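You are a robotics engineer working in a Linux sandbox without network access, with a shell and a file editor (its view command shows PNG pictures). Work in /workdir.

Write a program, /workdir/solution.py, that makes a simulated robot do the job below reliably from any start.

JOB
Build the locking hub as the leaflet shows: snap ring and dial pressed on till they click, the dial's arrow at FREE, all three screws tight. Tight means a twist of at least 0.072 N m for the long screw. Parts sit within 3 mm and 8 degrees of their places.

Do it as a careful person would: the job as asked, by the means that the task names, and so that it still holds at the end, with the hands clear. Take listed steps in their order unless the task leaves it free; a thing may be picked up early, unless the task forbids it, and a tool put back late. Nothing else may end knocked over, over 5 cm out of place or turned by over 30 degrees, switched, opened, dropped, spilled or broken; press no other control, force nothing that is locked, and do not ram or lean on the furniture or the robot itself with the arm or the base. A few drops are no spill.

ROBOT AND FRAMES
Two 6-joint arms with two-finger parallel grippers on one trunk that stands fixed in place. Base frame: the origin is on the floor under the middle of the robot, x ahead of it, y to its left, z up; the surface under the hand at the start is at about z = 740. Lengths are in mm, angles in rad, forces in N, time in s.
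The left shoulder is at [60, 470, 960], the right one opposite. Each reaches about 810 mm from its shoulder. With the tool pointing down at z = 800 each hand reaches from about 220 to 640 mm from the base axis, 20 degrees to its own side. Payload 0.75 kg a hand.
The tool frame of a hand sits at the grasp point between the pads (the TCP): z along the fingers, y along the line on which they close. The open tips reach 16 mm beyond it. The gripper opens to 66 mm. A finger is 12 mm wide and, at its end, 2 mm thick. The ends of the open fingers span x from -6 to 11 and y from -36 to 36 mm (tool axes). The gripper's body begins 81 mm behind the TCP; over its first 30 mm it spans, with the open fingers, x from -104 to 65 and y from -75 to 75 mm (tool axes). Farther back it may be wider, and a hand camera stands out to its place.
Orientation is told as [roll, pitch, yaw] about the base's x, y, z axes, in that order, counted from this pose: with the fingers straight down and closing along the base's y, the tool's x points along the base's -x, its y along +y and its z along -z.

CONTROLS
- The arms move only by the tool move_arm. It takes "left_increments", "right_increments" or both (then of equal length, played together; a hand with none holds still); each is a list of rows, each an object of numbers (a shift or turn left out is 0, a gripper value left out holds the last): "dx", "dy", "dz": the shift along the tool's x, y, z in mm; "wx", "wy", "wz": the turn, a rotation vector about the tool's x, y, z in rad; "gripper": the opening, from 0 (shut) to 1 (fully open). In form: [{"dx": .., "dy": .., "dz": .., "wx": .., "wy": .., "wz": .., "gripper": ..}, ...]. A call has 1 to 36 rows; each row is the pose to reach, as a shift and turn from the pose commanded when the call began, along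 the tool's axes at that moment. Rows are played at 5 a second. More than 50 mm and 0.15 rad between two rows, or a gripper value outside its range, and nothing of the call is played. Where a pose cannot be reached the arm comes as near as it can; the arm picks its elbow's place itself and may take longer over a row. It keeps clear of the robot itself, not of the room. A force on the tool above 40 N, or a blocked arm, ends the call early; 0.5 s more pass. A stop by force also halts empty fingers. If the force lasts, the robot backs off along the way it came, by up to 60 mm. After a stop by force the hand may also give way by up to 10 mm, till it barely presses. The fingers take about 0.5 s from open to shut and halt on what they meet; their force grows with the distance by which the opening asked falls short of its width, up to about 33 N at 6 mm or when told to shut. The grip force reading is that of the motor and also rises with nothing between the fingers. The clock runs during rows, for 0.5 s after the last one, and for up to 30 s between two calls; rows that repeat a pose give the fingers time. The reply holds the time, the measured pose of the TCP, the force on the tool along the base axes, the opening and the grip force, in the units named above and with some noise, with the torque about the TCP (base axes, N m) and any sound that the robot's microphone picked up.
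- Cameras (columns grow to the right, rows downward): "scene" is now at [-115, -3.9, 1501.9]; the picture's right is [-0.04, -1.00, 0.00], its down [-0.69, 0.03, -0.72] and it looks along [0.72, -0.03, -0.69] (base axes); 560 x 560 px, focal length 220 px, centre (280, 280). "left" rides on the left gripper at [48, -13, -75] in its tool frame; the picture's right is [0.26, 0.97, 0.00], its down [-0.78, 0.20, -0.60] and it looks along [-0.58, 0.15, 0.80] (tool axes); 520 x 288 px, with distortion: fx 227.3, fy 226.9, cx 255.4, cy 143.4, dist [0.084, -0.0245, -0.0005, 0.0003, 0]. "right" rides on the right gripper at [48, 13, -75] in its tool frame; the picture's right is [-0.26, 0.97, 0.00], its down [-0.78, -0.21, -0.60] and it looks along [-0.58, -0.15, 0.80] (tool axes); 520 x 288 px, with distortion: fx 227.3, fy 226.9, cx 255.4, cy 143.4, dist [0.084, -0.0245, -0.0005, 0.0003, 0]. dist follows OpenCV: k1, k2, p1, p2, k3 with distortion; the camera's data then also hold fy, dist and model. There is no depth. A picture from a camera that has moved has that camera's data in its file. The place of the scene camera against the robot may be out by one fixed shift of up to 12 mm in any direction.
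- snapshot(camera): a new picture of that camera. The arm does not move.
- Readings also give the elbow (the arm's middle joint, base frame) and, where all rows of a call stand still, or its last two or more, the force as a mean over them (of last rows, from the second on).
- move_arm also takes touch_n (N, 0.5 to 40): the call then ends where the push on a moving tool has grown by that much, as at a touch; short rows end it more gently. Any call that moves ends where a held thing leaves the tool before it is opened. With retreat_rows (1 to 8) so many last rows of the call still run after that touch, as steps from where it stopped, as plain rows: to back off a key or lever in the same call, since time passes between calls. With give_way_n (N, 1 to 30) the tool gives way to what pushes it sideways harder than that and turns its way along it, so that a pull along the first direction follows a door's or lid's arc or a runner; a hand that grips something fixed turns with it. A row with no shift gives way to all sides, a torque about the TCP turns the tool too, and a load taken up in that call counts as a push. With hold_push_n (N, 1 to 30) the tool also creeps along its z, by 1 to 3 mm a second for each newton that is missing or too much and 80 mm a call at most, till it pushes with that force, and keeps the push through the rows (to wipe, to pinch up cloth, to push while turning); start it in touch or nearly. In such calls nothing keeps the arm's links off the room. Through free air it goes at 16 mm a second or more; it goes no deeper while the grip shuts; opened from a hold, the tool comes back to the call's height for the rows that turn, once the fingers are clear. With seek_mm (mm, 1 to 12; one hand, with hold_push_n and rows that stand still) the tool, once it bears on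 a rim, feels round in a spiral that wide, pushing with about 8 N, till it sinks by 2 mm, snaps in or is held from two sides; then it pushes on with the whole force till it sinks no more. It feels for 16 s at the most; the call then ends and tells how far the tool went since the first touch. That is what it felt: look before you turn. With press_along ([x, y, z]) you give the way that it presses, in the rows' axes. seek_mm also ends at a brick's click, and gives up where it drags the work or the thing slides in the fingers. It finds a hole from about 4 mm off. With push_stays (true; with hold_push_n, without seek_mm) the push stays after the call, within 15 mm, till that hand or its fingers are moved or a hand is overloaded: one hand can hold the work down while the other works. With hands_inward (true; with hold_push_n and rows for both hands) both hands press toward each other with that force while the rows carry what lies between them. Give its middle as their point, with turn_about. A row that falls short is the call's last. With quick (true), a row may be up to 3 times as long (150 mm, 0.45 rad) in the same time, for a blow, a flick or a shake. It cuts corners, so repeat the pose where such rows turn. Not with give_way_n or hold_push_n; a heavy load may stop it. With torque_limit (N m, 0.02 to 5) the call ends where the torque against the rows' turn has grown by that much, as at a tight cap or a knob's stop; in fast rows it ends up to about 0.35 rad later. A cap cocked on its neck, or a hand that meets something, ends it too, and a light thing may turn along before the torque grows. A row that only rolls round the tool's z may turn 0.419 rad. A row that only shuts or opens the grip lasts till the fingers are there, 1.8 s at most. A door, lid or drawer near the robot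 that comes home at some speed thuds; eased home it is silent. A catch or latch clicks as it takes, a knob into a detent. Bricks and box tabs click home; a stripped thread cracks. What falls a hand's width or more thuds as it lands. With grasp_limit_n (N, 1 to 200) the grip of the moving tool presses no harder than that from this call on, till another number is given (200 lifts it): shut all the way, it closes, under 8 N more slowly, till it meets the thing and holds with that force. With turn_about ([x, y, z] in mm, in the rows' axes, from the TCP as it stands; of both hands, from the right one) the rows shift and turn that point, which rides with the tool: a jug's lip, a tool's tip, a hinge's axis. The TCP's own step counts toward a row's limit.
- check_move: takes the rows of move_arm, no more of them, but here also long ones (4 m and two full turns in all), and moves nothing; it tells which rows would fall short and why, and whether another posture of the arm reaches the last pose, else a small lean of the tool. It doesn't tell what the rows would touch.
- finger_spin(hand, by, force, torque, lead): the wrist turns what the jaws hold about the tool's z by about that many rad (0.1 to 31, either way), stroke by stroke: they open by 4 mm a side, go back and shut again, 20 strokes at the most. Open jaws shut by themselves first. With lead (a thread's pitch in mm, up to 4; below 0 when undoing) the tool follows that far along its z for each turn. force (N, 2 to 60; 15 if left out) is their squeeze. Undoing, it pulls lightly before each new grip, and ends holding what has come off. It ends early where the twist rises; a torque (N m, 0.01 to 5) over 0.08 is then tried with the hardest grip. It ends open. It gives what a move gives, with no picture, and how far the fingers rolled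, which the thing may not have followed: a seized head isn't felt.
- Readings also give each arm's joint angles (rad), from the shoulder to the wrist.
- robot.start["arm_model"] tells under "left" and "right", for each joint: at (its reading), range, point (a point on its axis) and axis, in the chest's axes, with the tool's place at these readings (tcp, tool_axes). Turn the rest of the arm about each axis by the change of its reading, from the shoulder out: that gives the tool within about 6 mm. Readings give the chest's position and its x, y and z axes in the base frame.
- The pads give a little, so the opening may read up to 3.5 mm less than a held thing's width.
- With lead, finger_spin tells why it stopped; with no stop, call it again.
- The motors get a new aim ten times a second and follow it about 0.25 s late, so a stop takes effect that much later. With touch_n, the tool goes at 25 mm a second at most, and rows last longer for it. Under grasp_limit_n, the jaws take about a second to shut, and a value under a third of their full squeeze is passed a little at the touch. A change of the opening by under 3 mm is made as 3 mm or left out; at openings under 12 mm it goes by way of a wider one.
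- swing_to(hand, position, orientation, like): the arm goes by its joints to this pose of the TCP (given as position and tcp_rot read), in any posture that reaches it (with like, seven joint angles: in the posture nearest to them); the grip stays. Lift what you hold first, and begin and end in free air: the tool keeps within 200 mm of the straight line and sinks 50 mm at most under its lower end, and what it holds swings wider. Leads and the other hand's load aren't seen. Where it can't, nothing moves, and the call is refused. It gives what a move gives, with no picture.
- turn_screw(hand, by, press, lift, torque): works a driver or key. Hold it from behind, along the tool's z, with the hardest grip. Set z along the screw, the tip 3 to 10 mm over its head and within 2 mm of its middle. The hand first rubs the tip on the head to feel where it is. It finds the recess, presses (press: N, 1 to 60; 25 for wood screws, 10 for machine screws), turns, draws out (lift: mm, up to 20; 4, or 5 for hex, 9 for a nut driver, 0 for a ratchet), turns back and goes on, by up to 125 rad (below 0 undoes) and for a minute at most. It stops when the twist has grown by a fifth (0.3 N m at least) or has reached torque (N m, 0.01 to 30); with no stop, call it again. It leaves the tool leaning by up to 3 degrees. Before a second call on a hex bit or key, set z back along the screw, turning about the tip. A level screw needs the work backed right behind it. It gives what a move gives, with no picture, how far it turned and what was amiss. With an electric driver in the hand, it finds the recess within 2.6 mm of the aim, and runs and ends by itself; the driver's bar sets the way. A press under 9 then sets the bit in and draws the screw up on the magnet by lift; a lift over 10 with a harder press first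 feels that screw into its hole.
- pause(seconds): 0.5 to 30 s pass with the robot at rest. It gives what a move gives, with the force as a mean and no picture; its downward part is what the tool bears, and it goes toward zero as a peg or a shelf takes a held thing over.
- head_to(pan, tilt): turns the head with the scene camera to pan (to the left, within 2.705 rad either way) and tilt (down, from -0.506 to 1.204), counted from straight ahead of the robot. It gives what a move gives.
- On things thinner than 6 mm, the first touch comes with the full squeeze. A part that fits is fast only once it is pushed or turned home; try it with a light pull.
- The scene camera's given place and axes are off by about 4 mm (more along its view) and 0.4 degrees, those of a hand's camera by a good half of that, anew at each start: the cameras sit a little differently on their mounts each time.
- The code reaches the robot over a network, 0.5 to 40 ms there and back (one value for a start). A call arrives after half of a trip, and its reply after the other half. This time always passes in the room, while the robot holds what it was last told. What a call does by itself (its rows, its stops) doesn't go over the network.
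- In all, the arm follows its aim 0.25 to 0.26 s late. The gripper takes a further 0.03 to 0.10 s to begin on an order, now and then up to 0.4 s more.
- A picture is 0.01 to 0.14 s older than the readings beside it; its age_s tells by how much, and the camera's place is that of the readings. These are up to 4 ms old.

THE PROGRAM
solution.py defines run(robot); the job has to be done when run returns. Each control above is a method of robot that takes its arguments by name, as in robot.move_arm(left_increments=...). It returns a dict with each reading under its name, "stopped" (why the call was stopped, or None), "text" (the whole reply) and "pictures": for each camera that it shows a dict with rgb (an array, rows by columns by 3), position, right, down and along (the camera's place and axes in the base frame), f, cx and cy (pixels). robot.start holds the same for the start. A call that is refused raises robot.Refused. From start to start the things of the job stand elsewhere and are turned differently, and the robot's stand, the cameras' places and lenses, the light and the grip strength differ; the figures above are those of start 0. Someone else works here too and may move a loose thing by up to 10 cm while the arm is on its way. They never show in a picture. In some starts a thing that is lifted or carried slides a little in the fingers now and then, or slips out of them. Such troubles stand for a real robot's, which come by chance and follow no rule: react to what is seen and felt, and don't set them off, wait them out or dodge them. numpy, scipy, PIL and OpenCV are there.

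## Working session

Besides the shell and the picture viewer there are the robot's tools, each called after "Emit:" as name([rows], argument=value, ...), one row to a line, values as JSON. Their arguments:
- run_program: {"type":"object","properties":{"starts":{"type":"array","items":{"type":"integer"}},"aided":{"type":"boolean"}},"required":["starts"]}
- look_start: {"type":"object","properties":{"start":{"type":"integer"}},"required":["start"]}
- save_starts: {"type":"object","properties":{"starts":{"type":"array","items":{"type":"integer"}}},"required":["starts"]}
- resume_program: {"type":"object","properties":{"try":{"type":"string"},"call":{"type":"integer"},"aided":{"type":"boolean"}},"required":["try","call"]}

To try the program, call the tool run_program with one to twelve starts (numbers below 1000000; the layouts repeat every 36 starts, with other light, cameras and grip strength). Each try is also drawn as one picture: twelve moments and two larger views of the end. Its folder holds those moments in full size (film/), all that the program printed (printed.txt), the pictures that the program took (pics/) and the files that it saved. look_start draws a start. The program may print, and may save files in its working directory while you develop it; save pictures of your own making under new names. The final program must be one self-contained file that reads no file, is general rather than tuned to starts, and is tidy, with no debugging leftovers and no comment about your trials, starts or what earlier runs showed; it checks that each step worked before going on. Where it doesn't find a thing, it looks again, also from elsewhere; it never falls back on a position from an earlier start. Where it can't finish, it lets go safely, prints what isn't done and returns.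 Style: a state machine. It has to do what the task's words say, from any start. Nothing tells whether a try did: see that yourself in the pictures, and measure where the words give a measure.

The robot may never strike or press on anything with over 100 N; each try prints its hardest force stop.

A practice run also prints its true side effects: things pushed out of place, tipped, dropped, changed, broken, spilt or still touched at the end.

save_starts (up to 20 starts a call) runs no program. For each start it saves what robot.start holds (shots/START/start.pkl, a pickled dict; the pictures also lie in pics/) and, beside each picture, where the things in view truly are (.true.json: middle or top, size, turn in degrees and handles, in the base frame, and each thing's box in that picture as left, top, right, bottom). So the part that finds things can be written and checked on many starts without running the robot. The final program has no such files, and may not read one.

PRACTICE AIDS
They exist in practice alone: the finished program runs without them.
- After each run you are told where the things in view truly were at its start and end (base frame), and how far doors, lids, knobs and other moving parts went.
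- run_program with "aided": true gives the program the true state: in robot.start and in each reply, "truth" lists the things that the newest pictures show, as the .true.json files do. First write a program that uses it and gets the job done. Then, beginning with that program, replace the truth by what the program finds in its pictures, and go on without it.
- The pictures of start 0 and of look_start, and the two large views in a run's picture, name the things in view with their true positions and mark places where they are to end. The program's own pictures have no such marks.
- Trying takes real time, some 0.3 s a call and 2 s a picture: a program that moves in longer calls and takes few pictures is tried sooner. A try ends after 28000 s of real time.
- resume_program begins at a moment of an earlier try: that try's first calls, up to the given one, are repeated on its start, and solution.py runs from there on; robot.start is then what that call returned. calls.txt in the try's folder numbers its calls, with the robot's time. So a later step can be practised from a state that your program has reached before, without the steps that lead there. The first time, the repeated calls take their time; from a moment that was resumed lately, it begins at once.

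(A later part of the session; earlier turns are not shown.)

```bash
cd /workdir && cat src/d_camera.py src/d_fit.py
```

```text
# ---------------------------------------------------------------- pictures

LIGHT = np.array([1.0, 1.0, 1.0]) / 3
DARK = -LIGHT
RED = np.array([1.0, -0.5, -0.5])
GREEN = np.array([-0.5, 1.0, -0.5])
YELLOW = np.array([0.5, 0.5, -1.0])
BLUE = np.array([-1.0, 0.0, 1.0])
ANY = np.zeros(3)

FINGER = np.array([[8.3, 0.75, 18.2], [-1.5, 0.3, 17.0], [-23.6, 6.3, -45.0], [17.1, 19.1, -25.0]])
FINGER_HULLS = [
    np.vstack([FINGER, [[-34, 9, -75], [20.5, 26, -42], [18, 7, -36], [20, 34, -70]]]),
    np.array([[18, 7, -36], [25, 8, -46], [28, 9, -56], [27, 10, -66], [18, 26, -36], [25, 26, -46],
              [28, 27, -56], [27, 28, -66], [0, 10, -75], [0, 30, -75]], float)]
HAND_HULLS = [np.array([[x, y, z] for x in (-30, 30) for y in (-75, 75) for z in (-81, -110)], float),
              np.array([[x, y, z] for x, z in ((57, -68), (70, -85), (30, -100), (30, -60)) for y in (-27, 27)], float),
              np.array([[x, y, z] for x in (-104, -40) for y in (-30, 30) for z in (-81, -110)], float)]


def nominal_mount(sign):
    """A hand camera's place in the tool frame, as drawn."""
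    along = unit(np.array([-0.577, -0.1535 * sign, 0.802]))
    right = np.array([-0.2565 * sign, 0.9665, 0.0])
    right = unit(right - along * (right @ along))
    return pose([47.7, 12.6 * sign, -74.8], np.column_stack([right, np.cross(along, right), along]))


def on_fingers(points, width):
    """Points of one finger, put on both fingers at this opening."""
    return [(points + [0, width / 2, 0]) * [1, side, 1] for side in (1, -1)]


class Picture:
    """One picture with its lens, the camera's place, and the pixels that something near hides."""

    def __init__(self, data, place=None):
        self.rgb = data["rgb"].astype(np.float32)
        self.tones = 60 * np.log(self.rgb + 25)
        self.slopes = [ndimage.gaussian_filter(self.tones, (1.3, 1.3, 0), order) for order in ((0, 1, 0), (1, 0, 0))]
        self.focal = np.array([data["f"], data.get("fy", data["f"])])
        self.centre = np.array([data["cx"], data["cy"]])
        self.dist = np.asarray(data.get("dist", np.zeros(5)), float)
        self.blocked = np.zeros(self.rgb.shape[:2], np.uint8)
        if place is None:
            u, _, vt = np.linalg.svd(np.column_stack([data["right"], data["down"], data["along"]]))
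            place = pose(data["position"], u @ vt)
        self.pose = place

    def pixels(self, P):
        """Where points in the camera's frame are seen."""
        z = np.maximum(P[..., 2], 1.0)
        x, y = np.clip(P[..., 0] / z, -1.6, 1.6), np.clip(P[..., 1] / z, -1.6, 1.6)
        k1, k2, p1, p2, k3 = self.dist
        r = x * x + y * y
        g = 1 + np.minimum(r, 2.0) * (k1 + np.minimum(r, 2.0) * (k2 + r * k3))
        u = x * g + 2 * p1 * x * y + p2 * (r + 2 * x * x)
        v = y * g + p1 * (r + 2 * y * y) + 2 * p2 * x * y
        return np.stack([u, v], -1) * self.focal + self.centre

    def project(self, P):
        return self.pixels(apply(inv(self.pose), P))

    def rays(self, uv):
        K = np.array([[self.focal[0], 0, self.centre[0]], [0, self.focal[1], self.centre[1]], [0, 0, 1]])
        xy = cv2.undistortPoints(np.asarray(uv, float).reshape(-1, 1, 2), K, self.dist).reshape(-1, 2)
        return unit(np.c_[xy, np.ones(len(xy))]) @ self.pose[:3, :3].T

    def clear(self, uv):
        rows, cols = self.blocked.shape
        u, v = np.round(uv[..., 0]).astype(int), np.round(uv[..., 1]).astype(int)
        inside = (u > 2) & (u < cols - 3) & (v > 2) & (v < rows - 3)
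        return inside & (self.blocked[np.clip(v, 0, rows - 1), np.clip(u, 0, cols - 1)] == 0)

    def cover(self, points, margin=2):
        """Marks what the hull of these points hides."""
        a, b = np.triu_indices(len(points), 1)
        dense = np.vstack([points[a] + t * (points[b] - points[a]) for t in (0, 0.25, 0.5, 0.75, 1)])
        hull = cv2.convexHull(np.round(self.project(dense)).astype(np.int32))
        cv2.fillConvexPoly(self.blocked, hull, 1)
        cv2.polylines(self.blocked, [hull], True, 1, 2 * margin)


def sample(image, uv):
    uv = uv.astype(np.float32)
    return cv2.remap(image, uv[..., 0], uv[..., 1], cv2.INTER_LINEAR, borderMode=cv2.BORDER_REPLICATE)


# ---------------------------------------------------------------- shapes and their fitting
#
# An edge sample is a row of four vectors: its point, the direction of the edge, the direction that
# leads off the face that it bounds, and the tone by which that face stands out from what is beside it.

def polygon(radius, centre=(0, 0), n=None):
    """Corners that run anticlockwise round a circle and close on the first."""
    n = n or int(np.clip(2.6 * radius, 16, 110))
    angles = np.arange(n + 1) * 2 * np.pi / n
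    return np.c_[np.cos(angles), np.sin(angles)] * radius / np.cos(np.pi / n) + centre[:2]


def rectangle(half_x, half_y, centre=(0, 0)):
    return np.array([[1, 1], [-1, 1], [-1, -1], [1, -1], [1, 1]]) * [half_x, half_y] + np.array(centre, float)


def segment(a, b, out, tone, n):
    a, b = np.array(a, float), np.array(b, float)
    t = (np.arange(n)[:, None] + 0.5) / n
    return np.c_[a + t * (b - a), np.tile(np.r_[unit(b - a), out, tone], (n, 1))]


def rim(corners, z, tone, step=2.0, hole=False):
    """Level edges through corners that run anticlockwise round a face, or round a hole in it."""
    corners = np.c_[np.array(corners, float), np.full(len(corners), z)]
    return np.vstack([segment(a, b, unit(np.cross(b - a, -UP if hole else UP)), tone, max(1, int(norm(b - a) / step)))
                      for a, b in zip(corners, corners[1:])])


def circle(radius, z, tone, centre=(0, 0), hole=False):
    return rim(polygon(radius, centre), z, tone, hole=hole)


def tube(outer, z0, z1, inner=0.0, centre=(0, 0)):
    return np.array([centre[0], centre[1], outer, inner, z0, z1], float)


class Wall:
    """An upright wall round a convex solid or a bore. Which of its edges show depends on the eye."""

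    def __init__(self, corners, z0, z1, tone, bevel=0.3, foot=True, top=True, brow=None, hole=False, step=2.0):
        self.corners, self.z0, self.z1, self.tone, self.hole, self.step = corners, z0, z1, tone, hole, step
        self.rims = []
        for wanted, z, way in ((foot, z0, -1), (top, z1, 1)):
            edges = rim(corners, z, tone, step, hole)
            edges[:, :3] -= bevel * (edges[:, 6:9] + way * UP)
            self.rims += [(edges, z, way)] * wanted
        if brow is not None:
            edges = rim(corners, z1, brow, step, hole)
            edges[:, :3] -= 2 * bevel * edges[:, 6:9]
            self.rims.append((edges, z1, -1))

    def outline(self, eye):
        found = [edges[(((eye - edges[:, :3]) * edges[:, 6:9]).sum(1) > 0) != ((eye[2] - z) * way > 0)]
                 for edges, z, way in self.rims]
        to = self.corners[:-1] - eye[:2]
        middle = to.mean(0)
        bearing = np.arctan2(to @ [-middle[1], middle[0]], to @ middle)
        if not self.hole and np.ptp(bearing) < 2.2:
            for k, side in ((bearing.argmax(), 1), (bearing.argmin(), -1)):
                found.append(segment([*self.corners[k], self.z0 + 1], [*self.corners[k], self.z1 - 1],
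                                     side * unit(np.cross(UP, [*to[k], 0])), self.tone,
                                     int(max(3, 1.5 * (self.z1 - self.z0) / self.step))))
        return found


class Shape:
    """A thing's fixed edges, its walls, and the tubes by which it hides what lies behind it."""

    def __init__(self, edges=(), walls=(), tubes=()):
        self.edges, self.walls, self.tubes = list(edges), list(walls), np.array(tubes).reshape(-1, 6)

    def outline(self, eye):
        edges = np.vstack([np.zeros((0, 12)), *self.edges, *(e for wall in self.walls for e in wall.outline(eye))])
        return edges[~self.hides(edges[:, :3], eye)]

    def hides(self, P, eye):
        """Which points cannot be seen from the eye."""
        x, y, outer, inner, z0, z1 = self.tubes.T
        ray = unit(eye - P)[:, :, None]
        climb = np.where(abs(ray[:, 2]) < 1e-6, 1e-6, ray[:, 2])
        first, last = np.sort([(z0 - P[:, 2:]) / climb, (z1 - P[:, 2:]) / climb], 0)
        first, u, v = np.maximum(first, 0.5), P[:, :1] - x, P[:, 1:2] - y
        nearest = np.clip(-(u * ray[:, 0] + v * ray[:, 1]) / (1.000001 - climb ** 2), first, last)
        r = [np.hypot(u + t * ray[:, 0], v + t * ray[:, 1]) for t in (nearest, first, last)]
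        return ((first < last) & (r[0] < outer) & (np.maximum(r[1], r[2]) > inner)).any(1)


class Thing:
    """A shape at a pose."""

    def __init__(self, shape, pose):
        self.shape, self.pose = shape, pose


def edges_in_view(shape, T, eye, others=()):
    """The edge samples of a shape at pose T that show past other shapes, each given with its pose."""
    edges = shape.outline(apply(inv(T), eye))
    for other, S in others:
        edges = edges[~other.hides(apply(inv(S) @ T, edges[:, :3]), apply(inv(S), eye))]
    return edges


def project_edges(picture, T, edges):
    """Edge samples in a picture, and the directions along and across them. T is in the camera's frame."""
    P = apply(T, edges[:, :3])
    uv = picture.pixels(P)
    along = unit(picture.pixels(P + 0.1 * edges[:, 3:6] @ T[:3, :3].T) - uv)
    across = np.c_[along[:, 1], -along[:, 0]]
    off_face = picture.pixels(P + 0.1 * edges[:, 6:9] @ T[:3, :3].T) - uv
    return uv, along, across * np.where((off_face * across).sum(1) < 0, -1, 1)[:, None]


def edge_strength(slope, edges):
    """How well slopes of tone (samples, places, channels) agree with what each edge sample expects."""
    unsigned = np.sqrt((slope @ LIGHT) ** 2 + 0.6 * (slope @ BLUE) ** 2)
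    return np.where(edges[:, 9:].any(1)[:, None], -np.einsum("nsc,nc->ns", slope, edges[:, 9:]), unsigned)


class Match:
    """The steps in tone that lie across a thing's edge samples in one picture."""

    def __init__(self, picture, T, edges, reach):
        uv, along, across = project_edges(picture, T, edges)
        steps = np.arange(-reach - 1.5, reach + 1.51, 0.5)
        line = uv[:, None] + steps[:, None] * across[:, None]
        profile = sum(sample(picture.tones, line + k * along[:, None]) for k in (-0.8, 0, 0.8)) / 3
        strength = edge_strength(2 * ndimage.gaussian_filter1d(profile, 1.2, axis=1, order=1, mode="nearest"), edges)
        middle = strength[:, 1:-1]
        peaks = (middle >= strength[:, :-2]) & (middle > strength[:, 2:]) & (middle > 1.5) & picture.clear(line[:, 1:-1])
        merit = np.where(peaks, np.sqrt(abs(middle)) * np.exp(-0.5 * (steps[1:-1] / (0.9 * reach)) ** 2), 0)
        rows, best = np.arange(len(uv)), merit.argmax(1) + 1
        before, peak, after = (strength[rows, best + k] for k in (-1, 0, 1))
        offset = steps[best] + 0.25 * (before - after) / np.minimum(before - 2 * peak + after, -1e-6)
        seen = picture.clear(uv)
        found = seen & (merit.max(1) > 0)
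        self.picture, self.seen, self.points, self.across = picture, int(seen.sum()), edges[found, :3], across[found]
        self.targets, self.weights = (uv + across * offset[:, None])[found], np.minimum(peak[found] / 7, 1)

    def weigh(self, T, scale):
        """What the match tells of a small motion of the thing, and where it pulls it."""
        P = apply(T, self.points)
        miss = ((self.targets - self.picture.pixels(P)) * self.across).sum(1)
        gain = self.across * self.picture.focal / P[:, 2:]
        push = np.c_[gain, -(gain * P[:, :2]).sum(1) / P[:, 2]] @ T[:3, :3]
        J = np.c_[push, np.cross(self.points, push)]
        trust = self.weights / (1 + (miss / scale) ** 2) ** 2
        self.merit = float((np.sqrt(self.weights) / (1 + miss ** 4)).sum())
        return J.T @ (J * trust[:, None]), J.T @ (trust * miss)


def doubt(sigmas, node=None, about=None):
    """The covariance of a pose from its doubts in mm and rad: along its own axes, or those of another frame."""
    A = np.eye(6) if node is None else adjoint(inv(node.pose) @ about)
    return A @ np.diag(np.square(sigmas)) @ A.T


class Fit:
    """Fits things to pictures. Those things and cameras whose doubt is given move; the others stay.

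    `riding` names the camera that a thing is carried with. `hiding` lists things that only hide the others.
    """

    def __init__(self, things, pictures, doubts, reaches=(5, 3, 2), starts=(), riding=(), hiding=()):
        self.poses = {node: node.pose for node in (*things, *pictures, *hiding)}
        self.poses.update(starts)
        self.slots = {node: slice(6 * k, 6 * k + 6) for k, node in enumerate(doubts)}
        for reach in reaches:
            views = [(picture, thing, self.visible(thing, picture, (*things, *hiding)))
                     for picture in pictures for thing in things]
            self.matches = {(picture, thing): Match(picture, self.between(picture, thing), edges, reach)
                            for picture, thing, edges in views if len(edges)}
            for k in range(4):
                self.settle(doubts, dict(riding), max(0.5, 0.35 * reach * 0.7 ** k))

    def between(self, a, b):
        return inv(self.poses[a]) @ self.poses[b]

    def visible(self, thing, picture, others):
        return edges_in_view(thing.shape, self.poses[thing], self.poses[picture][:3, 3],
                             [(other.shape, self.poses[other]) for other in others if other is not thing])

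    def settle(self, doubts, riding, scale):
        """One step toward the poses that agree best with the matches and with what was believed."""
        ties = [(*pair, *match.weigh(self.between(*pair), scale)) for pair, match in self.matches.items()]
        for node, covariance in doubts.items():
            carrier, information = riding.get(node), np.linalg.inv(covariance)
            believed = self.poses[carrier] @ inv(carrier.pose) @ node.pose if carrier else node.pose
            ties.append((carrier, node, information, -information @ untwist(inv(believed) @ self.poses[node])))
        self.information, total = np.zeros((6 * len(doubts),) * 2), np.zeros(6 * len(doubts))
        for a, b, information, pull in ties:
            A = np.zeros((6, len(total)))
            if a in self.slots:
                A[:, self.slots[a]] = -adjoint(self.between(b, a))
            if b in self.slots:
                A[:, self.slots[b]] = np.eye(6)
            self.information += A.T @ information @ A
            total += A.T @ pull
        step = np.linalg.solve(self.information, total)
        for node, slot in self.slots.items():
            self.poses[node] = self.poses[node] @ twist(step[slot])

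    def covariance(self, node):
        return np.linalg.inv(self.information)[self.slots[node], self.slots[node]]

    def score(self, *nodes):
        """The share of the edges in view that were found in their places: of all, of a thing, or in a picture."""
        matches = [match for pair, match in self.matches.items() if all(node in pair for node in nodes)]
        return sum(match.merit for match in matches) / max(sum(match.seen for match in matches), 20)


def agreement(shape, picture, T, shifts, hiding=()):
    """How well the outline of a shape at pose T lies on the picture's edges, for each of some shifts."""
    edges = edges_in_view(shape, T, picture.pose[:3, 3], [(other.shape, other.pose) for other in hiding])
    if not len(edges):
        return np.zeros(len(shifts))
    edges = edges[::1 + len(edges) * len(shifts) // 150000]
    across = project_edges(picture, inv(picture.pose) @ T, edges)[2]
    uv = picture.project(apply(T, edges[:, :3])[:, None] + shifts)
    slope = sum(sample(picture.slopes[k], uv) * across[:, k, None, None] for k in (0, 1))
    clear = picture.clear(uv)
    return (np.clip(edge_strength(slope, edges) / 4, -0.3, 1) * clear).sum(0) / np.maximum(clear.sum(0), len(edges) / 2)


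def peaks(shape, picture, guesses, span, count, hiding=()):
    """The likeliest poses of a shape among those that lie within `span` mm beside some guesses."""
    step = max(norm(guesses[0][:3, 3] - picture.pose[:3, 3]) / 150.0, span / 40.0)
    ticks = np.arange(-int(span / step), int(span / step) + 1) * step
    shifts, found = np.array([[x, y, 0.0] for x in ticks for y in ticks]), []
    for guess in guesses:
        value = agreement(shape, picture, guess, shifts, hiding).reshape(len(ticks), -1)
        found += [(value.flat[k], shifted(guess, shifts[k]))
                  for k in np.flatnonzero(value == ndimage.maximum_filter(value, 5))]
    return [T for _, T in sorted(found, key=lambda peak: -peak[0])[:count]]


def best_turns(shape, pictures, T, period, count=2):
    """The likeliest turns of a shape about its own axis."""
    turns = [T @ pose(R=rot_z(a)) for a in np.arange(0, period, 0.06)]
    merit = [sum(agreement(shape, picture, S, np.zeros((1, 3)))[0] for picture in pictures) for S in turns]
    best = np.flatnonzero(merit == ndimage.maximum_filter1d(merit, 5, mode="wrap"))
    return [turns[k] for k in sorted(best, key=lambda k: -merit[k])[:count]]


def refine(shape, pictures, T, sigmas, reaches=(5, 3, 2), hiding=()):
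    """The score and the pose of a shape that is fitted from a guess."""
    thing = Thing(shape, T)
    fit = Fit([thing], pictures, {thing: doubt(sigmas)}, reaches, hiding=hiding)
    return fit.score(), fit.poses[thing]


def spot(shape, pictures, guesses, span, sigmas, period=0.0, tries=3, hiding=()):
    """Finds a shape near one of some guesses, at any turn if its look repeats only after `period`."""
    starts = peaks(shape, pictures[-1], guesses, span, tries, hiding)
    if period:
        centred = [refine(shape, pictures, T, np.r_[sigmas[:5], 1e-3], (4, 2), hiding)[1] for T in starts]
        starts = [S for T in centred for S in best_turns(shape, pictures, T, period)]
    return max((refine(shape, pictures, T, sigmas, hiding=hiding) for T in starts), key=lambda found: found[0])


def fit_mount(data, sign, width):
    """A hand camera's true place on its hand, from the outline of the fingers."""
    near, far, back, outer = FINGER
    one = [(0.85 * near + 0.15 * far, 0.85 * far + 0.15 * near, [0, -1, 1], 8),
           (0.97 * far + 0.03 * back, back, [-1, -1, 0], 25), (0.95 * near + 0.05 * outer, outer, [1, 0, 0.3], 25)]
    edges = [segment(*on_fingers(np.array([a, b]), width)[k], np.array(out) * [1, side, 1], DARK, n)
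             for a, b, out, n in one for k, side in enumerate((1, -1))]
    fingers, picture = Thing(Shape(edges), inv(nominal_mount(sign))), Picture(data, np.eye(4))
    fits = [Fit([fingers], [picture], {fingers: doubt([3, 3, 3, 0.004, 0.004, 0.004])}, (8, 5, 3, 2),
                {fingers: fingers.pose @ pose(3.5 * (np.array(shift) - 1))}) for shift in np.ndindex(3, 3, 3)]
    best = max(fits, key=Fit.score)
    return best.score(), inv(best.poses[fingers])
```

```bash
cd /workdir && cat src/e_shapes.py src/f_plan.py
```

```text
# ---------------------------------------------------------------- the parts of the hub
#
# A part's frame lies in the middle of its underside, with its axes as the base's once it is fitted.
# The base's frame lies in the middle of the flange's top.

FLANGE = 770.0
BOLT_CIRCLE = 37.5
SCREW_PLACES = [polar(BOLT_CIRCLE, np.radians(a)) for a in (0, 130, -130)]
PIN_PLACES = [polar(BOLT_CIRCLE, np.radians(a)) for a in (45, -45)]
ARROW = [(1.55, -12.2), (1.55, 7.7), (4.5, 7.7), (0, 20.1), (-4.5, 7.7), (-1.55, 7.7), (-1.55, -12.2), (1.55, -12.2)]


def holes(radius, z, places):
    return [circle(radius, z, LIGHT, place, hole=True) for place in places]


def tabs(inner, outer, half, z, tone, hole=False):
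    """The outline of two lugs or keyways, to the left and to the right."""
    corners = np.array([(half, inner), (half, outer), (-half, outer), (-half, inner)])
    return [rim(side * corners, z, tone, 1.0, hole) for side in (1, -1)]


def between_tabs(edges):
    return edges[abs(edges[:, 0]) > 5.5]


def ring(outer, inner, height, tone, bevel):
    return Shape(walls=[Wall(polygon(outer), 0, height, tone, bevel),
                        Wall(polygon(inner), 0, height, tone + 0.5 * LIGHT, bevel, brow=LIGHT, hole=True)],
                 tubes=[tube(outer - 1, 0.5, height - 0.5, inner + 0.8)])


BASE = Shape([*holes(2.45, 0, SCREW_PLACES), *holes(4.05, 0, PIN_PLACES), circle(6.75, 33.1, ANY),
              *[circle(5.1, -18.2, LIGHT, corner) for corner in rectangle(46.35, 58.4)[:4]]],
             [Wall(rectangle(58.6, 70.75), -29, -22, DARK, 0.4, step=4.0),
              Wall(polygon(48.05), -22, 0, ANY, 0.0, foot=False, brow=ANY)],
             [tube(47.0, -22, -0.5), tube(9.5, 0, 24), tube(7.5, 0, 32)])
PIN = Shape(walls=[Wall(polygon(3.95), 0, 26, DARK, 0.7)], tubes=[tube(3.3, 0.8, 25.2)])
WASHER = ring(19.0, 11.5, 4, YELLOW, 0.35)
GEAR = Shape([rim([polar(11.65, k * np.pi / 3 + np.pi / 6)[:2] for k in range(7)], 20, LIGHT, 1.5, hole=True)],
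             [Wall(polygon(18.65), 0, 20, DARK, 0.5)], [tube(17.5, 0.6, 19.4, 12.5)])
SNAP_RING = ring(14.0, 8.45, 6, YELLOW, 0.3)
SPRING = Shape(walls=[Wall(polygon(24.35), 0.5, 26, BLUE, 0.0), Wall(polygon(20.4), 0.5, 26, BLUE, 0.0, hole=True)],
               tubes=[tube(23.5, 1, 25, 21.5)])
BODY = Shape([circle(44.9, 34, LIGHT), between_tabs(circle(30.1, 34, LIGHT, hole=True)), *holes(2.95, 34, SCREW_PLACES),
              *holes(3.95, 34, PIN_PLACES), *tabs(31.5, 35.05, 3.95, 34, LIGHT, hole=True)],
             [Wall(polygon(45.05), 0, 34, ANY, 0.5, top=False)], [tube(44.2, 0.6, 33.5, 30.8)])
CLUTCH = Shape(walls=[Wall(polygon(29.5), 0.8, 14, YELLOW, 0.0),
                      *[Wall(rectangle(3.6, 2.9, (0, y)), 0.8, 14, YELLOW, 0.0, step=1.5) for y in (-30.9, 30.9)]],
               tubes=[tube(28.9, 1.2, 13.6, 18), *[tube(2.8, 1.2, 13.6, centre=(0, y)) for y in (-30.5, 30.5)]])
CAM = Shape([circle(6.7, 26, ANY)],
            [Wall(polygon(27.0), 8, 14, LIGHT), Wall(polygon(7.0), 14, 26, ANY, foot=False, top=False)],
            [tube(26.3, 8.5, 13.5), tube(6.4, 13, 25.5)])
COVER = Shape([circle(7.5, 20, ANY, hole=True), *holes(2.95, 20, SCREW_PLACES), circle(3.0, 20, GREEN, (0, 30.7)),
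               circle(3.0, 20, RED, (0, -30.7))],
              [Wall(polygon(45.0), 0.6, 20, DARK, 0.05, brow=ANY)], [tube(44.2, 1.0, 19.5, 8.0)])
SCREW = Shape([circle(2.75, 64, LIGHT, hole=True)],
              [Wall(polygon(4.55, n=30), 60.5, 64, ANY, 0.65, step=1.0), Wall(polygon(2.5), 0, 60, ANY, top=False, step=3.0)],
              [tube(3.85, 60.7, 63.3)])
DIAL = Shape([rim(ARROW, 25, LIGHT, 1.3)],
             [Wall(polygon(26.5), 1.0, 8, RED), Wall(rectangle(6.15, 21.75), 8, 25, RED, 0.4, foot=False)],
             [tube(25.7, 1.5, 7.5), *[tube(5.7, 7, 24.3, centre=(0, y)) for y in np.linspace(-15.5, 15.5, 9)]])


class Part(Thing):
    """A loose part, how it is gripped, and where it goes. Its pose is where it was last seen.

    period: the turn after which it looks the same (0 if round). span: its width between the fingers.
    aside: how far from its axis the fingers close. low: how far above its underside the fingertips end.
    avoid: how far the fingers must keep round from its lugs or keyways. steep: the most lean that it is lifted with.
    mate: the shape that it is aimed by.
    entry, free, seat: how high over the flange it meets its mate, is let go, and is at home.
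    push: the most force that it is lowered with. force: the most that it is pressed home with.
    """

    def __init__(self, name, shape, radius, height, span, low, entry, free, seat, period=0.0, aside=0.0, avoid=0.0,
                 steep=1.0, place=(0, 0), mate=BASE, squeeze=200.0, spare=7.0, push=3.0, force=8.0):
        super().__init__(shape, None)
        self.name, self.radius, self.height, self.period, self.mate = name, radius, height, period, mate
        self.span, self.low, self.aside, self.avoid, self.steep, self.squeeze = span, low, aside, avoid, steep, squeeze
        self.entry, self.free, self.seat, self.push, self.force = entry, free, seat, push, force
        self.opening = min(span + 2 * spare, OPENING)
        self.home = pose([place[0], place[1], seat])

    def hull(self, T):
        return apply(T, [polar(self.radius, a, z) for a in np.arange(12) * np.pi / 6 for z in (0, self.height)])


def list_parts():
    """The parts in the leaflet's order."""
    return [*[Part("dowel pin", PIN, 4, 26, 8, 15, 0, -8, -11, place=place, push=13.0, force=30.0) for place in PIN_PLACES],
            Part("bronze thrust washer", WASHER, 19, 4, 38, -2.5, 24, 5, 0),
            Part("drive gear", GEAR, 19, 20, 38, 8, 33, 6, 4, period=np.pi / 3, push=6.0),
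            Part("snap ring", SNAP_RING, 14, 6, 28, -0.5, 33, 27.5, 25, force=36.0),
            Part("return spring", SPRING, 24.5, 26, 49, 15, 26, 2, 0, squeeze=12.0),
            Part("hub body", BODY, 45, 34, 15, 22, 15, 5, 0, period=2 * np.pi, aside=37.2, avoid=0.45),
            Part("clutch ring", CLUTCH, 33.5, 14, 59, 7.5, 34, 28.5, 26, period=np.pi, avoid=0.45),
            Part("nylon cam", CAM, 27, 26, 14, 16, 40, 34, 32),
            Part("hub cover", COVER, 45, 20, 40.5, 13, 46, 46, 34, period=2 * np.pi, aside=25.0, steep=0.36, spare=3.0,
                 mate=CAM),
            *[Part("long screw", SCREW, 4.6, 64, 9.2, 57, 54, 1, -6, place=place, mate=COVER) for place in SCREW_PLACES],
            Part("hub dial", DIAL, 26.5, 25, 12.5, 11, 58, 54, 54, period=2 * np.pi, mate=CAM, push=6.0, force=36.0)]


# ---------------------------------------------------------------- room and grips

HEADINGS = np.radians(np.arange(0, 360, 10))
LEANS = np.array([0.0, 0.1, 0.2, 0.28, 0.35, 0.42, 0.48, 0.54, 0.6, 0.66, 0.72, 0.78, 0.86, 0.94])

# Points on the hand, each with the room that it needs.
FINGER_POINTS = np.array([[x, y, 17.6 - s, 0.5 + 0.06 * s] for s in (0, 4, 9, 15, 23, 33, 45, 60, 80)
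                          for x in np.linspace(-1.5 - 0.36 * s, 8.3 + 0.2 * s, 3)
                          for y in (0.09 * s, min(2 + 0.4 * s, 24.0))])
BODY_POINTS = np.array([[x, y, -81, 5] for x in (-30, 0, 30) for y in np.arange(-75, 76, 15)]
                       + [[x, y, z, 4] for x, z in ((57, -68), (70, -85)) for y in (-27, -13, 0, 13, 27)]
                       + [[x, y, -81, 5] for x in (-104, -80, -55) for y in (-30, 0, 30)], float)
SIGHT_LINE = np.array([[48 - 45 * t, y * (1 - t), -75 + 89 * t, 2.0] for t in np.arange(0.15, 0.8, 0.08) for y in (-13, 13)])
PAD = np.array([[x, 0, 18.2 - 0.122 * (8.3 - x) - s] for s in np.arange(0, 9, 0.5)
                for x in np.linspace(-1.5 - 0.36 * s, 8.3 + 0.2 * s, 21)])


def hand_points(opening):
    fingers = [np.c_[points, FINGER_POINTS[:, 3]] for points in on_fingers(FINGER_POINTS[:, :3], opening)]
    return np.vstack([*fingers, BODY_POINTS])


def block(T, top, radius=0.0, half=(0, 0)):
    """Something that stands on the table: a box with rounded corners, or a cylinder."""
    return np.array([T[0, 3], T[1, 3], yaw_of(T), half[0], half[1], radius, top])


def gaps(P, blocks):
    """The distances from points to blocks; below zero inside."""
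    x, y, yaw, half_x, half_y, radius, top = np.array(blocks).T
    dx, dy = P[..., :1] - x, P[..., 1:2] - y
    u = abs(dx * np.cos(yaw) + dy * np.sin(yaw)) - half_x
    v = abs(dy * np.cos(yaw) - dx * np.sin(yaw)) - half_y
    side = np.hypot(np.maximum(u, 0), np.maximum(v, 0)) + np.minimum(np.maximum(u, v), 0) - radius
    over = P[..., 2:3] - top
    return np.hypot(np.maximum(side, 0), np.maximum(over, 0)) + np.minimum(np.maximum(side, over), 0)


def clearance(T, points, blocks):
    """The room that is left round the hand at poses T."""
    blocks = np.array(blocks)
    near = gaps(T[..., :3, 3].reshape(-1, 3), blocks).min(0)
    P = np.einsum("...ij,pj->...pi", T[..., :3, :3], points[:, :3]) + T[..., None, :3, 3]
    return (gaps(P, blocks[near <= max(160.0, near.min())]).min(-1) - points[:, 3]).min(-1)


def grip_pose(part, heading, lean, side=1):
    """The tool's pose in a part's frame, with the lowest few millimetres of the pads on the part's sides."""
    pad = PAD @ tool_axes(0, lean).T
    lowest = pad[:, 2].min()
    middle = pad[pad[:, 2] < lowest + 4.0, 0].mean()
    return pose(rot_z(heading) @ [-middle, side * part.aside, part.low - lowest], tool_axes(heading, lean))


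def all_grips(part):
    """A part's grips, by heading and then by side and lean, what each is worth in itself, and which can lift it."""
    sides = (1, -1) if part.aside else (1,)
    grips = np.array([[grip_pose(part, heading, lean, side) for side in sides for lean in LEANS] for heading in HEADINGS])
    allowed = np.where(abs(wrap(HEADINGS, np.pi)) >= part.avoid, 0.0, -9.0)
    leans = np.tile(LEANS, len(sides))
    return grips, allowed[:, None] - 0.5 * np.minimum(leans / part.steep, 1) ** 2, leans <= part.steep


def ease(arm, T, lift, points, blocks, close=()):
    """How comfortable working poses are, from 0 up to 2, or -1 where they will not do.

    The hand has to reach `lift` mm higher too. It should have room to `blocks`, and a clear view past them,
    and must not touch those in `close`.
    """
    slack = np.minimum(arm.slack(T), arm.slack(shifted(T, UP * lift)) + 3.0)
    value, reached = np.full(slack.shape, -1.0), slack >= 0
    if reached.any():
        T = T[reached]
        room = np.where(clearance(T, points, close) < 0, -1.0, clearance(T, points, blocks))
        comfort = np.sqrt(np.clip(slack[reached] / 28.0, 0, 1)) + np.sqrt(np.clip(room / 10.0, 0, 1))
        value[reached] = np.where(room < 0, -1.0, comfort * np.where(clearance(T, SIGHT_LINE, blocks) < 0, 0.6, 1.0))
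    return value


def in_view(arm, T, target, blocks):
    """Whether the camera of a hand at pose T sees a point past the blocks."""
    ray = apply(T, arm.mount[:3, 3]) - target
    return gaps(target + ray * np.linspace(12 / norm(ray), 1, 40)[:, None], blocks).min() > 2


def viewpoints(arm, target, distance, blocks, leans=(0.0, 0.15, 0.3, 0.45, 0.6, 0.75)):
    """Poses from which the hand's camera sees a point just beyond the open fingers, with their headings."""
    sight = unit(np.array([-17.0, 0.0, 50.0]) - arm.mount[:3, 3])
    points, views = hand_points(OPENING), []
    for lean in leans:
        for turn in np.arange(-1.2, 1.21, 0.2):
            R = tool_axes(arm.azimuth(target) + turn, lean)
            T = pose(target - R @ (arm.mount[:3, 3] + distance * sight), R)
            if arm.slack(T) > 6 and clearance(T, points, blocks) > 12:
                views.append((turn, lean, T))
    return views


def watch_pose(arm, R, target, distance, blocks):
    """The pose with these axes from which the camera sees a point between the fingers, backed off till there is room."""
    sight = unit(np.array([10.0, 0.0, 52.0]) - arm.mount[:3, 3])
    T, points = pose(target - R @ (arm.mount[:3, 3] + distance * sight), R), hand_points(OPENING)
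    for _ in range(30):
        if clearance(T, points, blocks) > 8:
            break
        T = shifted(T, UP * 2 - 2 * R[:, 2])
    return arm.raised(T, 0)
```

```bash
cd /workdir && cat src/h_work.py
```

```text
# ---------------------------------------------------------------- the bench

OFFSET_DOUBT = np.array([0.03, 0.015, 0.02, 0.035, 0.04, 0.035, 8.0, 8.0, 5.0])
SIGHTING_DOUBT = [0.25, 0.25, 0.3, 0.003, 0.003, 0.002]
SEEN = 0.55


class Hold:
    """A part in a hand, with its pose in the tool's frame."""

    def __init__(self, part, pose, width):
        self.part, self.pose, self.width = part, pose, width


class Move:
    """How a part is taken next, and where to: to a spot on the table, or, with none, to the hub at some turn."""

    def __init__(self, worth, arm, grip, turn, spot=None, dragged=False):
        self.worth, self.arm, self.grip, self.turn, self.spot, self.dragged = worth, arm, grip, turn, spot, dragged


class Bench:
    """What is known of the bench and of the arms' errors, and the ways that the hands can take over it."""

    def __init__(self, robot):
        left, right = self.arms = [Arm(robot, "left"), Arm(robot, "right")]
        left.partner, right.partner = right, left
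        self.parts, self.fitted = list_parts(), []
        self.base, self.fixtures, self.sightings = Thing(BASE, None), [], []
        self.holder = None

    # -- room

    def outline(self, part, shrink=0.0):
        hull = part.hull(part.pose)
        middle = hull.mean(0)
        return block(pose(middle), hull[:, 2].max() - shrink, np.hypot(*(hull - middle)[:, :2].T).max() - shrink)

    def surroundings(self, without=None):
        """All that the hands have to keep clear of, but for the hub."""
        loose = [part for part in self.parts if part is not without and part.pose is not None and part not in self.fitted]
        return [block(pose([500, 0, 0]), TABLE, half=(900, 900)), *self.fixtures, *map(self.outline, loose)]

    def hub(self, shrink=0.0):
        """The hub as far as it is built."""
        if self.base.pose is None:
            return []
        T = self.base.pose
        return [block(T, FLANGE - 18, half=(59, 71)), block(T, FLANGE - shrink, 48), block(T, FLANGE + 33 - shrink, 9),
                *[self.outline(part, shrink) for part in self.fitted]]

    def blocks(self, without=None):
        return self.surroundings(without) + self.hub()

    def travel(self, arm, T, opening=None):
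        """Takes a hand to a pose, over everything on the way."""
        points, blocks = hand_points(max(arm.width, opening or 0)), self.blocks(arm.held and arm.held.part)
        if arm.held:
            points = np.vstack([points, np.c_[arm.held.part.hull(arm.held.pose), np.full(24, 2.0)]])
        wanted, routes = min(22.0, clearance(np.array([arm.tool, T]), points, blocks).min() + 5.0), []
        for level in (0, *range(810, 1021, 30)):
            up, over = arm.raised(arm.tool, level), arm.raised(T, level)
            across = arm.joint_path(arm.joints(up), arm.joints(over))
            room = clearance(np.array([arm.true_pose(q) for q in across]), points, blocks).min()
            routes.append((min(room, 22.0 if level else wanted), -level, up, over))
            if room >= 22.0:
                break
        _, _, up, over = max(routes, key=lambda route: route[:2])
        near = arm.raised(T, T[2, 3] + 20.0) if wanted < 22.0 or arm.held else T
        over = near if near[2, 3] > over[2, 3] else over
        way = arm.line_path(arm.tool, up, 25.0) + arm.joint_path(arm.joints(up), arm.joints(over))
        if arm.follow(way + arm.line_path(over, near, 20.0), opening) or near is not T and arm.line(T, 8.0):
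            raise Trouble("the hand was stopped on its way")

    def park(self, arm):
        self.travel(arm, pose([300, -400 * arm.sign, 980], tool_axes(0.2 * arm.sign, 0)))

    def use(self, arm):
        """Clears the other hand out of this one's way."""
        other = arm.partner
        if other.tool[1, 3] * -other.sign < 370 or other.tool[2, 3] < 940:
            self.park(other)

    # -- the hub, and the arms' errors

    def landmarks(self):
        """What the hub is known by in a picture, and the rest of it."""
        marks = [part for part in self.fitted if part.shape in (BODY, CLUTCH, CAM, COVER)]
        return [self.base, *marks], [part for part in self.fitted if part not in marks]

    def locate(self, arm, picture, q, span, sigmas, hiding=()):
        """Finds the hub in a picture taken with joints q, and takes that into the estimate of the arms' errors."""
        marks, rest = self.landmarks()
        doubts = {picture: doubt(sigmas, picture, self.base.pose)}
        found = peaks(BASE, picture, [self.base.pose], span, 4, self.fitted)
        starts = [self.base.pose @ inv(T) @ picture.pose for T in found]
        fit = max((Fit(marks, [picture], doubts, (8, 5, 3, 2), {picture: start}, hiding=[*rest, *hiding])
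                   for start in starts), key=Fit.score)
        say('  hub', arm.side, 'pic', picture.index, 'score %.2f' % fit.score(), untwist(inv(self.base.pose) @ picture.pose @ inv(fit.poses[picture]) @ self.base.pose) * DEG)
        note(fit)
        if fit.score() < SEEN:
            return None
        picture.pose = fit.poses[picture]
        covariance = 0.3 * fit.covariance(picture) + doubt(SIGHTING_DOUBT, picture, self.base.pose)
        self.sightings.append((arm, q, inv(picture.pose) @ self.base.pose, np.linalg.inv(np.linalg.cholesky(covariance))))
        return picture.pose

    def calibrate(self, base_doubt=1e-3):
        """Finds the arms' errors, and the base's place if that is in doubt, from all sightings of the hub."""
        base = np.r_[self.base.pose[:2, 3], yaw_of(self.base.pose)]
        scale, believed = np.r_[OFFSET_DOUBT, OFFSET_DOUBT, base_doubt * np.array([1, 1, 0.01])], np.r_[np.zeros(18), base]

        def misses(x):
            self.base.pose = pose([x[18], x[19], FLANGE], rot_z(x[20]))
            for arm, offsets in zip(self.arms, (x[:9], x[9:18])):
                arm.offsets, arm.trim = offsets, np.eye(4)
            world = inv(self.base.pose)
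            return np.concatenate([(x - believed) / scale] + [weight @ untwist(seen @ world @ arm.true_pose(q) @ arm.mount)
                                                              for arm, q, seen, weight in self.sightings])

        start = np.r_[self.arms[0].offsets, self.arms[1].offsets, base]
        left = misses(least_squares(misses, start, x_scale=scale, loss="soft_l1", f_scale=2.0, max_nfev=12).x)
        say('  calibrated', len(self.sightings), 'rms %.2f' % np.sqrt((left[21:] ** 2).mean()), *[arm.offsets * np.r_[[100] * 6, 1, 1, 1] for arm in self.arms], self.base.pose[:2, 3])
        for arm in self.arms:
            arm.set_trim(np.eye(4))

    # -- plans

    def spots(self, part, dragged):
        """Free places on the table that a part can be carried or dragged to: the roomiest near a few handy points."""
        grid, blocks = self.bare, self.blocks(part)[1:]
        room = np.minimum(gaps(grid, blocks).min(1), self.margin - 15.0) - part.radius
        wishes = self.base.pose[:3, 3] * [1, 0, 1] + [[-150, y, 0] for y in (0, 90, -90, 220, -220, 380, -380)]
        if dragged:
            way = part.pose[:3, 3] + np.linspace(0, 1, 16)[:, None, None] * (grid - part.pose[:3, 3])
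            rooms = gaps(way, blocks).min(2) - part.radius
            room = np.where(rooms.min(0) > np.minimum(rooms[0] - 1.0, 8.0), room, 0.0)
            wishes = [part.pose[:3, 3] + polar(r, a) for r in (80, 160) for a in np.radians([95, 135, 180, 225, 265])]
        merits = [np.minimum(room, 45) - 0.3 * np.linalg.norm(grid - wish, axis=1) - 1e6 * (room < 14) for wish in wishes]
        return [pose(grid[k]) for k in sorted({int(merit.argmax()) for merit in merits}) if room[k] >= 14]

    def route(self, part):
        """The first move of the best way to bring a part home: at once, or set down once or twice on the way."""
        (grips, worth, lifts), n = all_grips(part), len(HEADINGS)
        outside, hub = self.surroundings(part), self.hub(1.5)

        def table(T, lift, opening):
            return np.array([ease(arm, T @ grips, lift, hand_points(opening), outside, hub) for arm in self.arms])

        def turned(E):
            return np.array([np.roll(E, -k, 1) for k in range(n)])

        def both(A, B, allowed=lifts):
            return np.where((np.minimum(A, B) >= 0) & allowed, np.minimum(A, B) + 0.15 * np.maximum(A, B) + worth, -9)

        def best(value, step=1, spot=None, dragged=False):
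            k, side, heading, j = np.unravel_index(value.argmax(), value.shape)
            return Move(value.max(), self.arms[side], grips[heading, j], HEADINGS[k * step], spot, dragged)

        here, step = table(part.pose, self.lift(part) + 5, part.opening), max(1, round(part.period / HEADINGS[1]))
        homes = turned(table(self.goal(part, part.free), part.entry - part.free + 25, part.span + 4))[::step]
        moves = [best(both(here, homes), step)]
        if moves[0].worth < 1.5:
            slides = not lifts.all() and part.pose[2, 3] < TABLE + 4
            spots = [(spot, dragged) for dragged in (False, True)[:1 + slides] for spot in self.spots(part, dragged)]
            tables = [turned(table(spot, 30, part.opening)) for spot, _ in spots]
            last = [both(E, homes.max(0)).max((1, 2, 3)) for E in tables]
            slight = (abs(wrap(HEADINGS - yaw_of(part.pose))) < 0.6)[:, None, None, None]
            for (spot, dragged), E, end in zip(spots, tables, last):
                first = both(here, E, slight if dragged else lifts)
                further = [(E, end), max(zip(tables, last), key=lambda pair: pair[1].max())]
                later = np.array([max(np.minimum(both(A, B).max((1, 2, 3)), e).max() for B, e in further) for A in E])
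                for cost, onward in ((0.35, end[:, None, None, None]), (0.7, later[:, None, None, None])):
                    moves.append(best(np.minimum(first, onward) + 0.1 * (first + onward - 4) - cost, 1, spot, dragged))
        return max(moves, key=lambda move: move.worth)

    def lift(self, part):
        """How far a part must rise to be clear of what it stands in or on."""
        blocks = np.array(self.blocks(part))
        under = gaps(np.r_[part.pose[:2, 3], TABLE - 1], blocks) < 0
        return max(20.0, blocks[under, 6].max() + 8.0 - part.pose[2, 3])

    def goal(self, part, height, turn=0.0):
        """The pose of a part that is lined up with its mate, at a height over the flange."""
        mate = next((other for other in self.fitted if other.shape is part.mate), self.base)
        frame = self.base.pose if mate is self.base else mate.pose @ inv(mate.home)
        place = apply(frame, [*part.home[:2, 3], part.entry])
        return pose([place[0], place[1], FLANGE + height], rot_z(yaw_of(self.base.pose) + turn))

    def post(self, arm, target):
        """Where the other hand can best watch this one at work on a point."""
        eye, points, blocks = arm.partner, hand_points(OPENING)[::2, :3], self.blocks(arm.held and arm.held.part)
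        hand = apply(arm.tool, points)
        hand, spindle, posts = np.vstack([hand, hand + UP * 50, hand - UP * 25]), [self.hub()[2]], []
        for distance in (200, 225, 250):
            for turn, lean, T in viewpoints(eye, (target + self.base.pose[:3, 3]) / 2, distance, blocks):
                room = np.linalg.norm(apply(T, points)[:, None] - hand, axis=2).min()
                ray = unit(apply(T, eye.mount[:3, 3]) - target)
                crosswise = abs(unit(ray[:2]) @ arm.tool[:2, 1])
                hidden = gaps(target + ray * np.arange(15, 60, 5)[:, None], spindle).min() < 8 < norm((target - self.base.pose[:3, 3])[:2])
                posts.append((min(room, 62) / 10 + 2 * crosswise - 2 * hidden - 2 * abs(lean - 0.45) - 0.4 * abs(turn) - distance / 80, T, (room, turn, lean, distance)))
        best = max(posts, key=lambda post: post[0])
        say('  post', eye.side, np.array(best[2]))
        return best[1]
```

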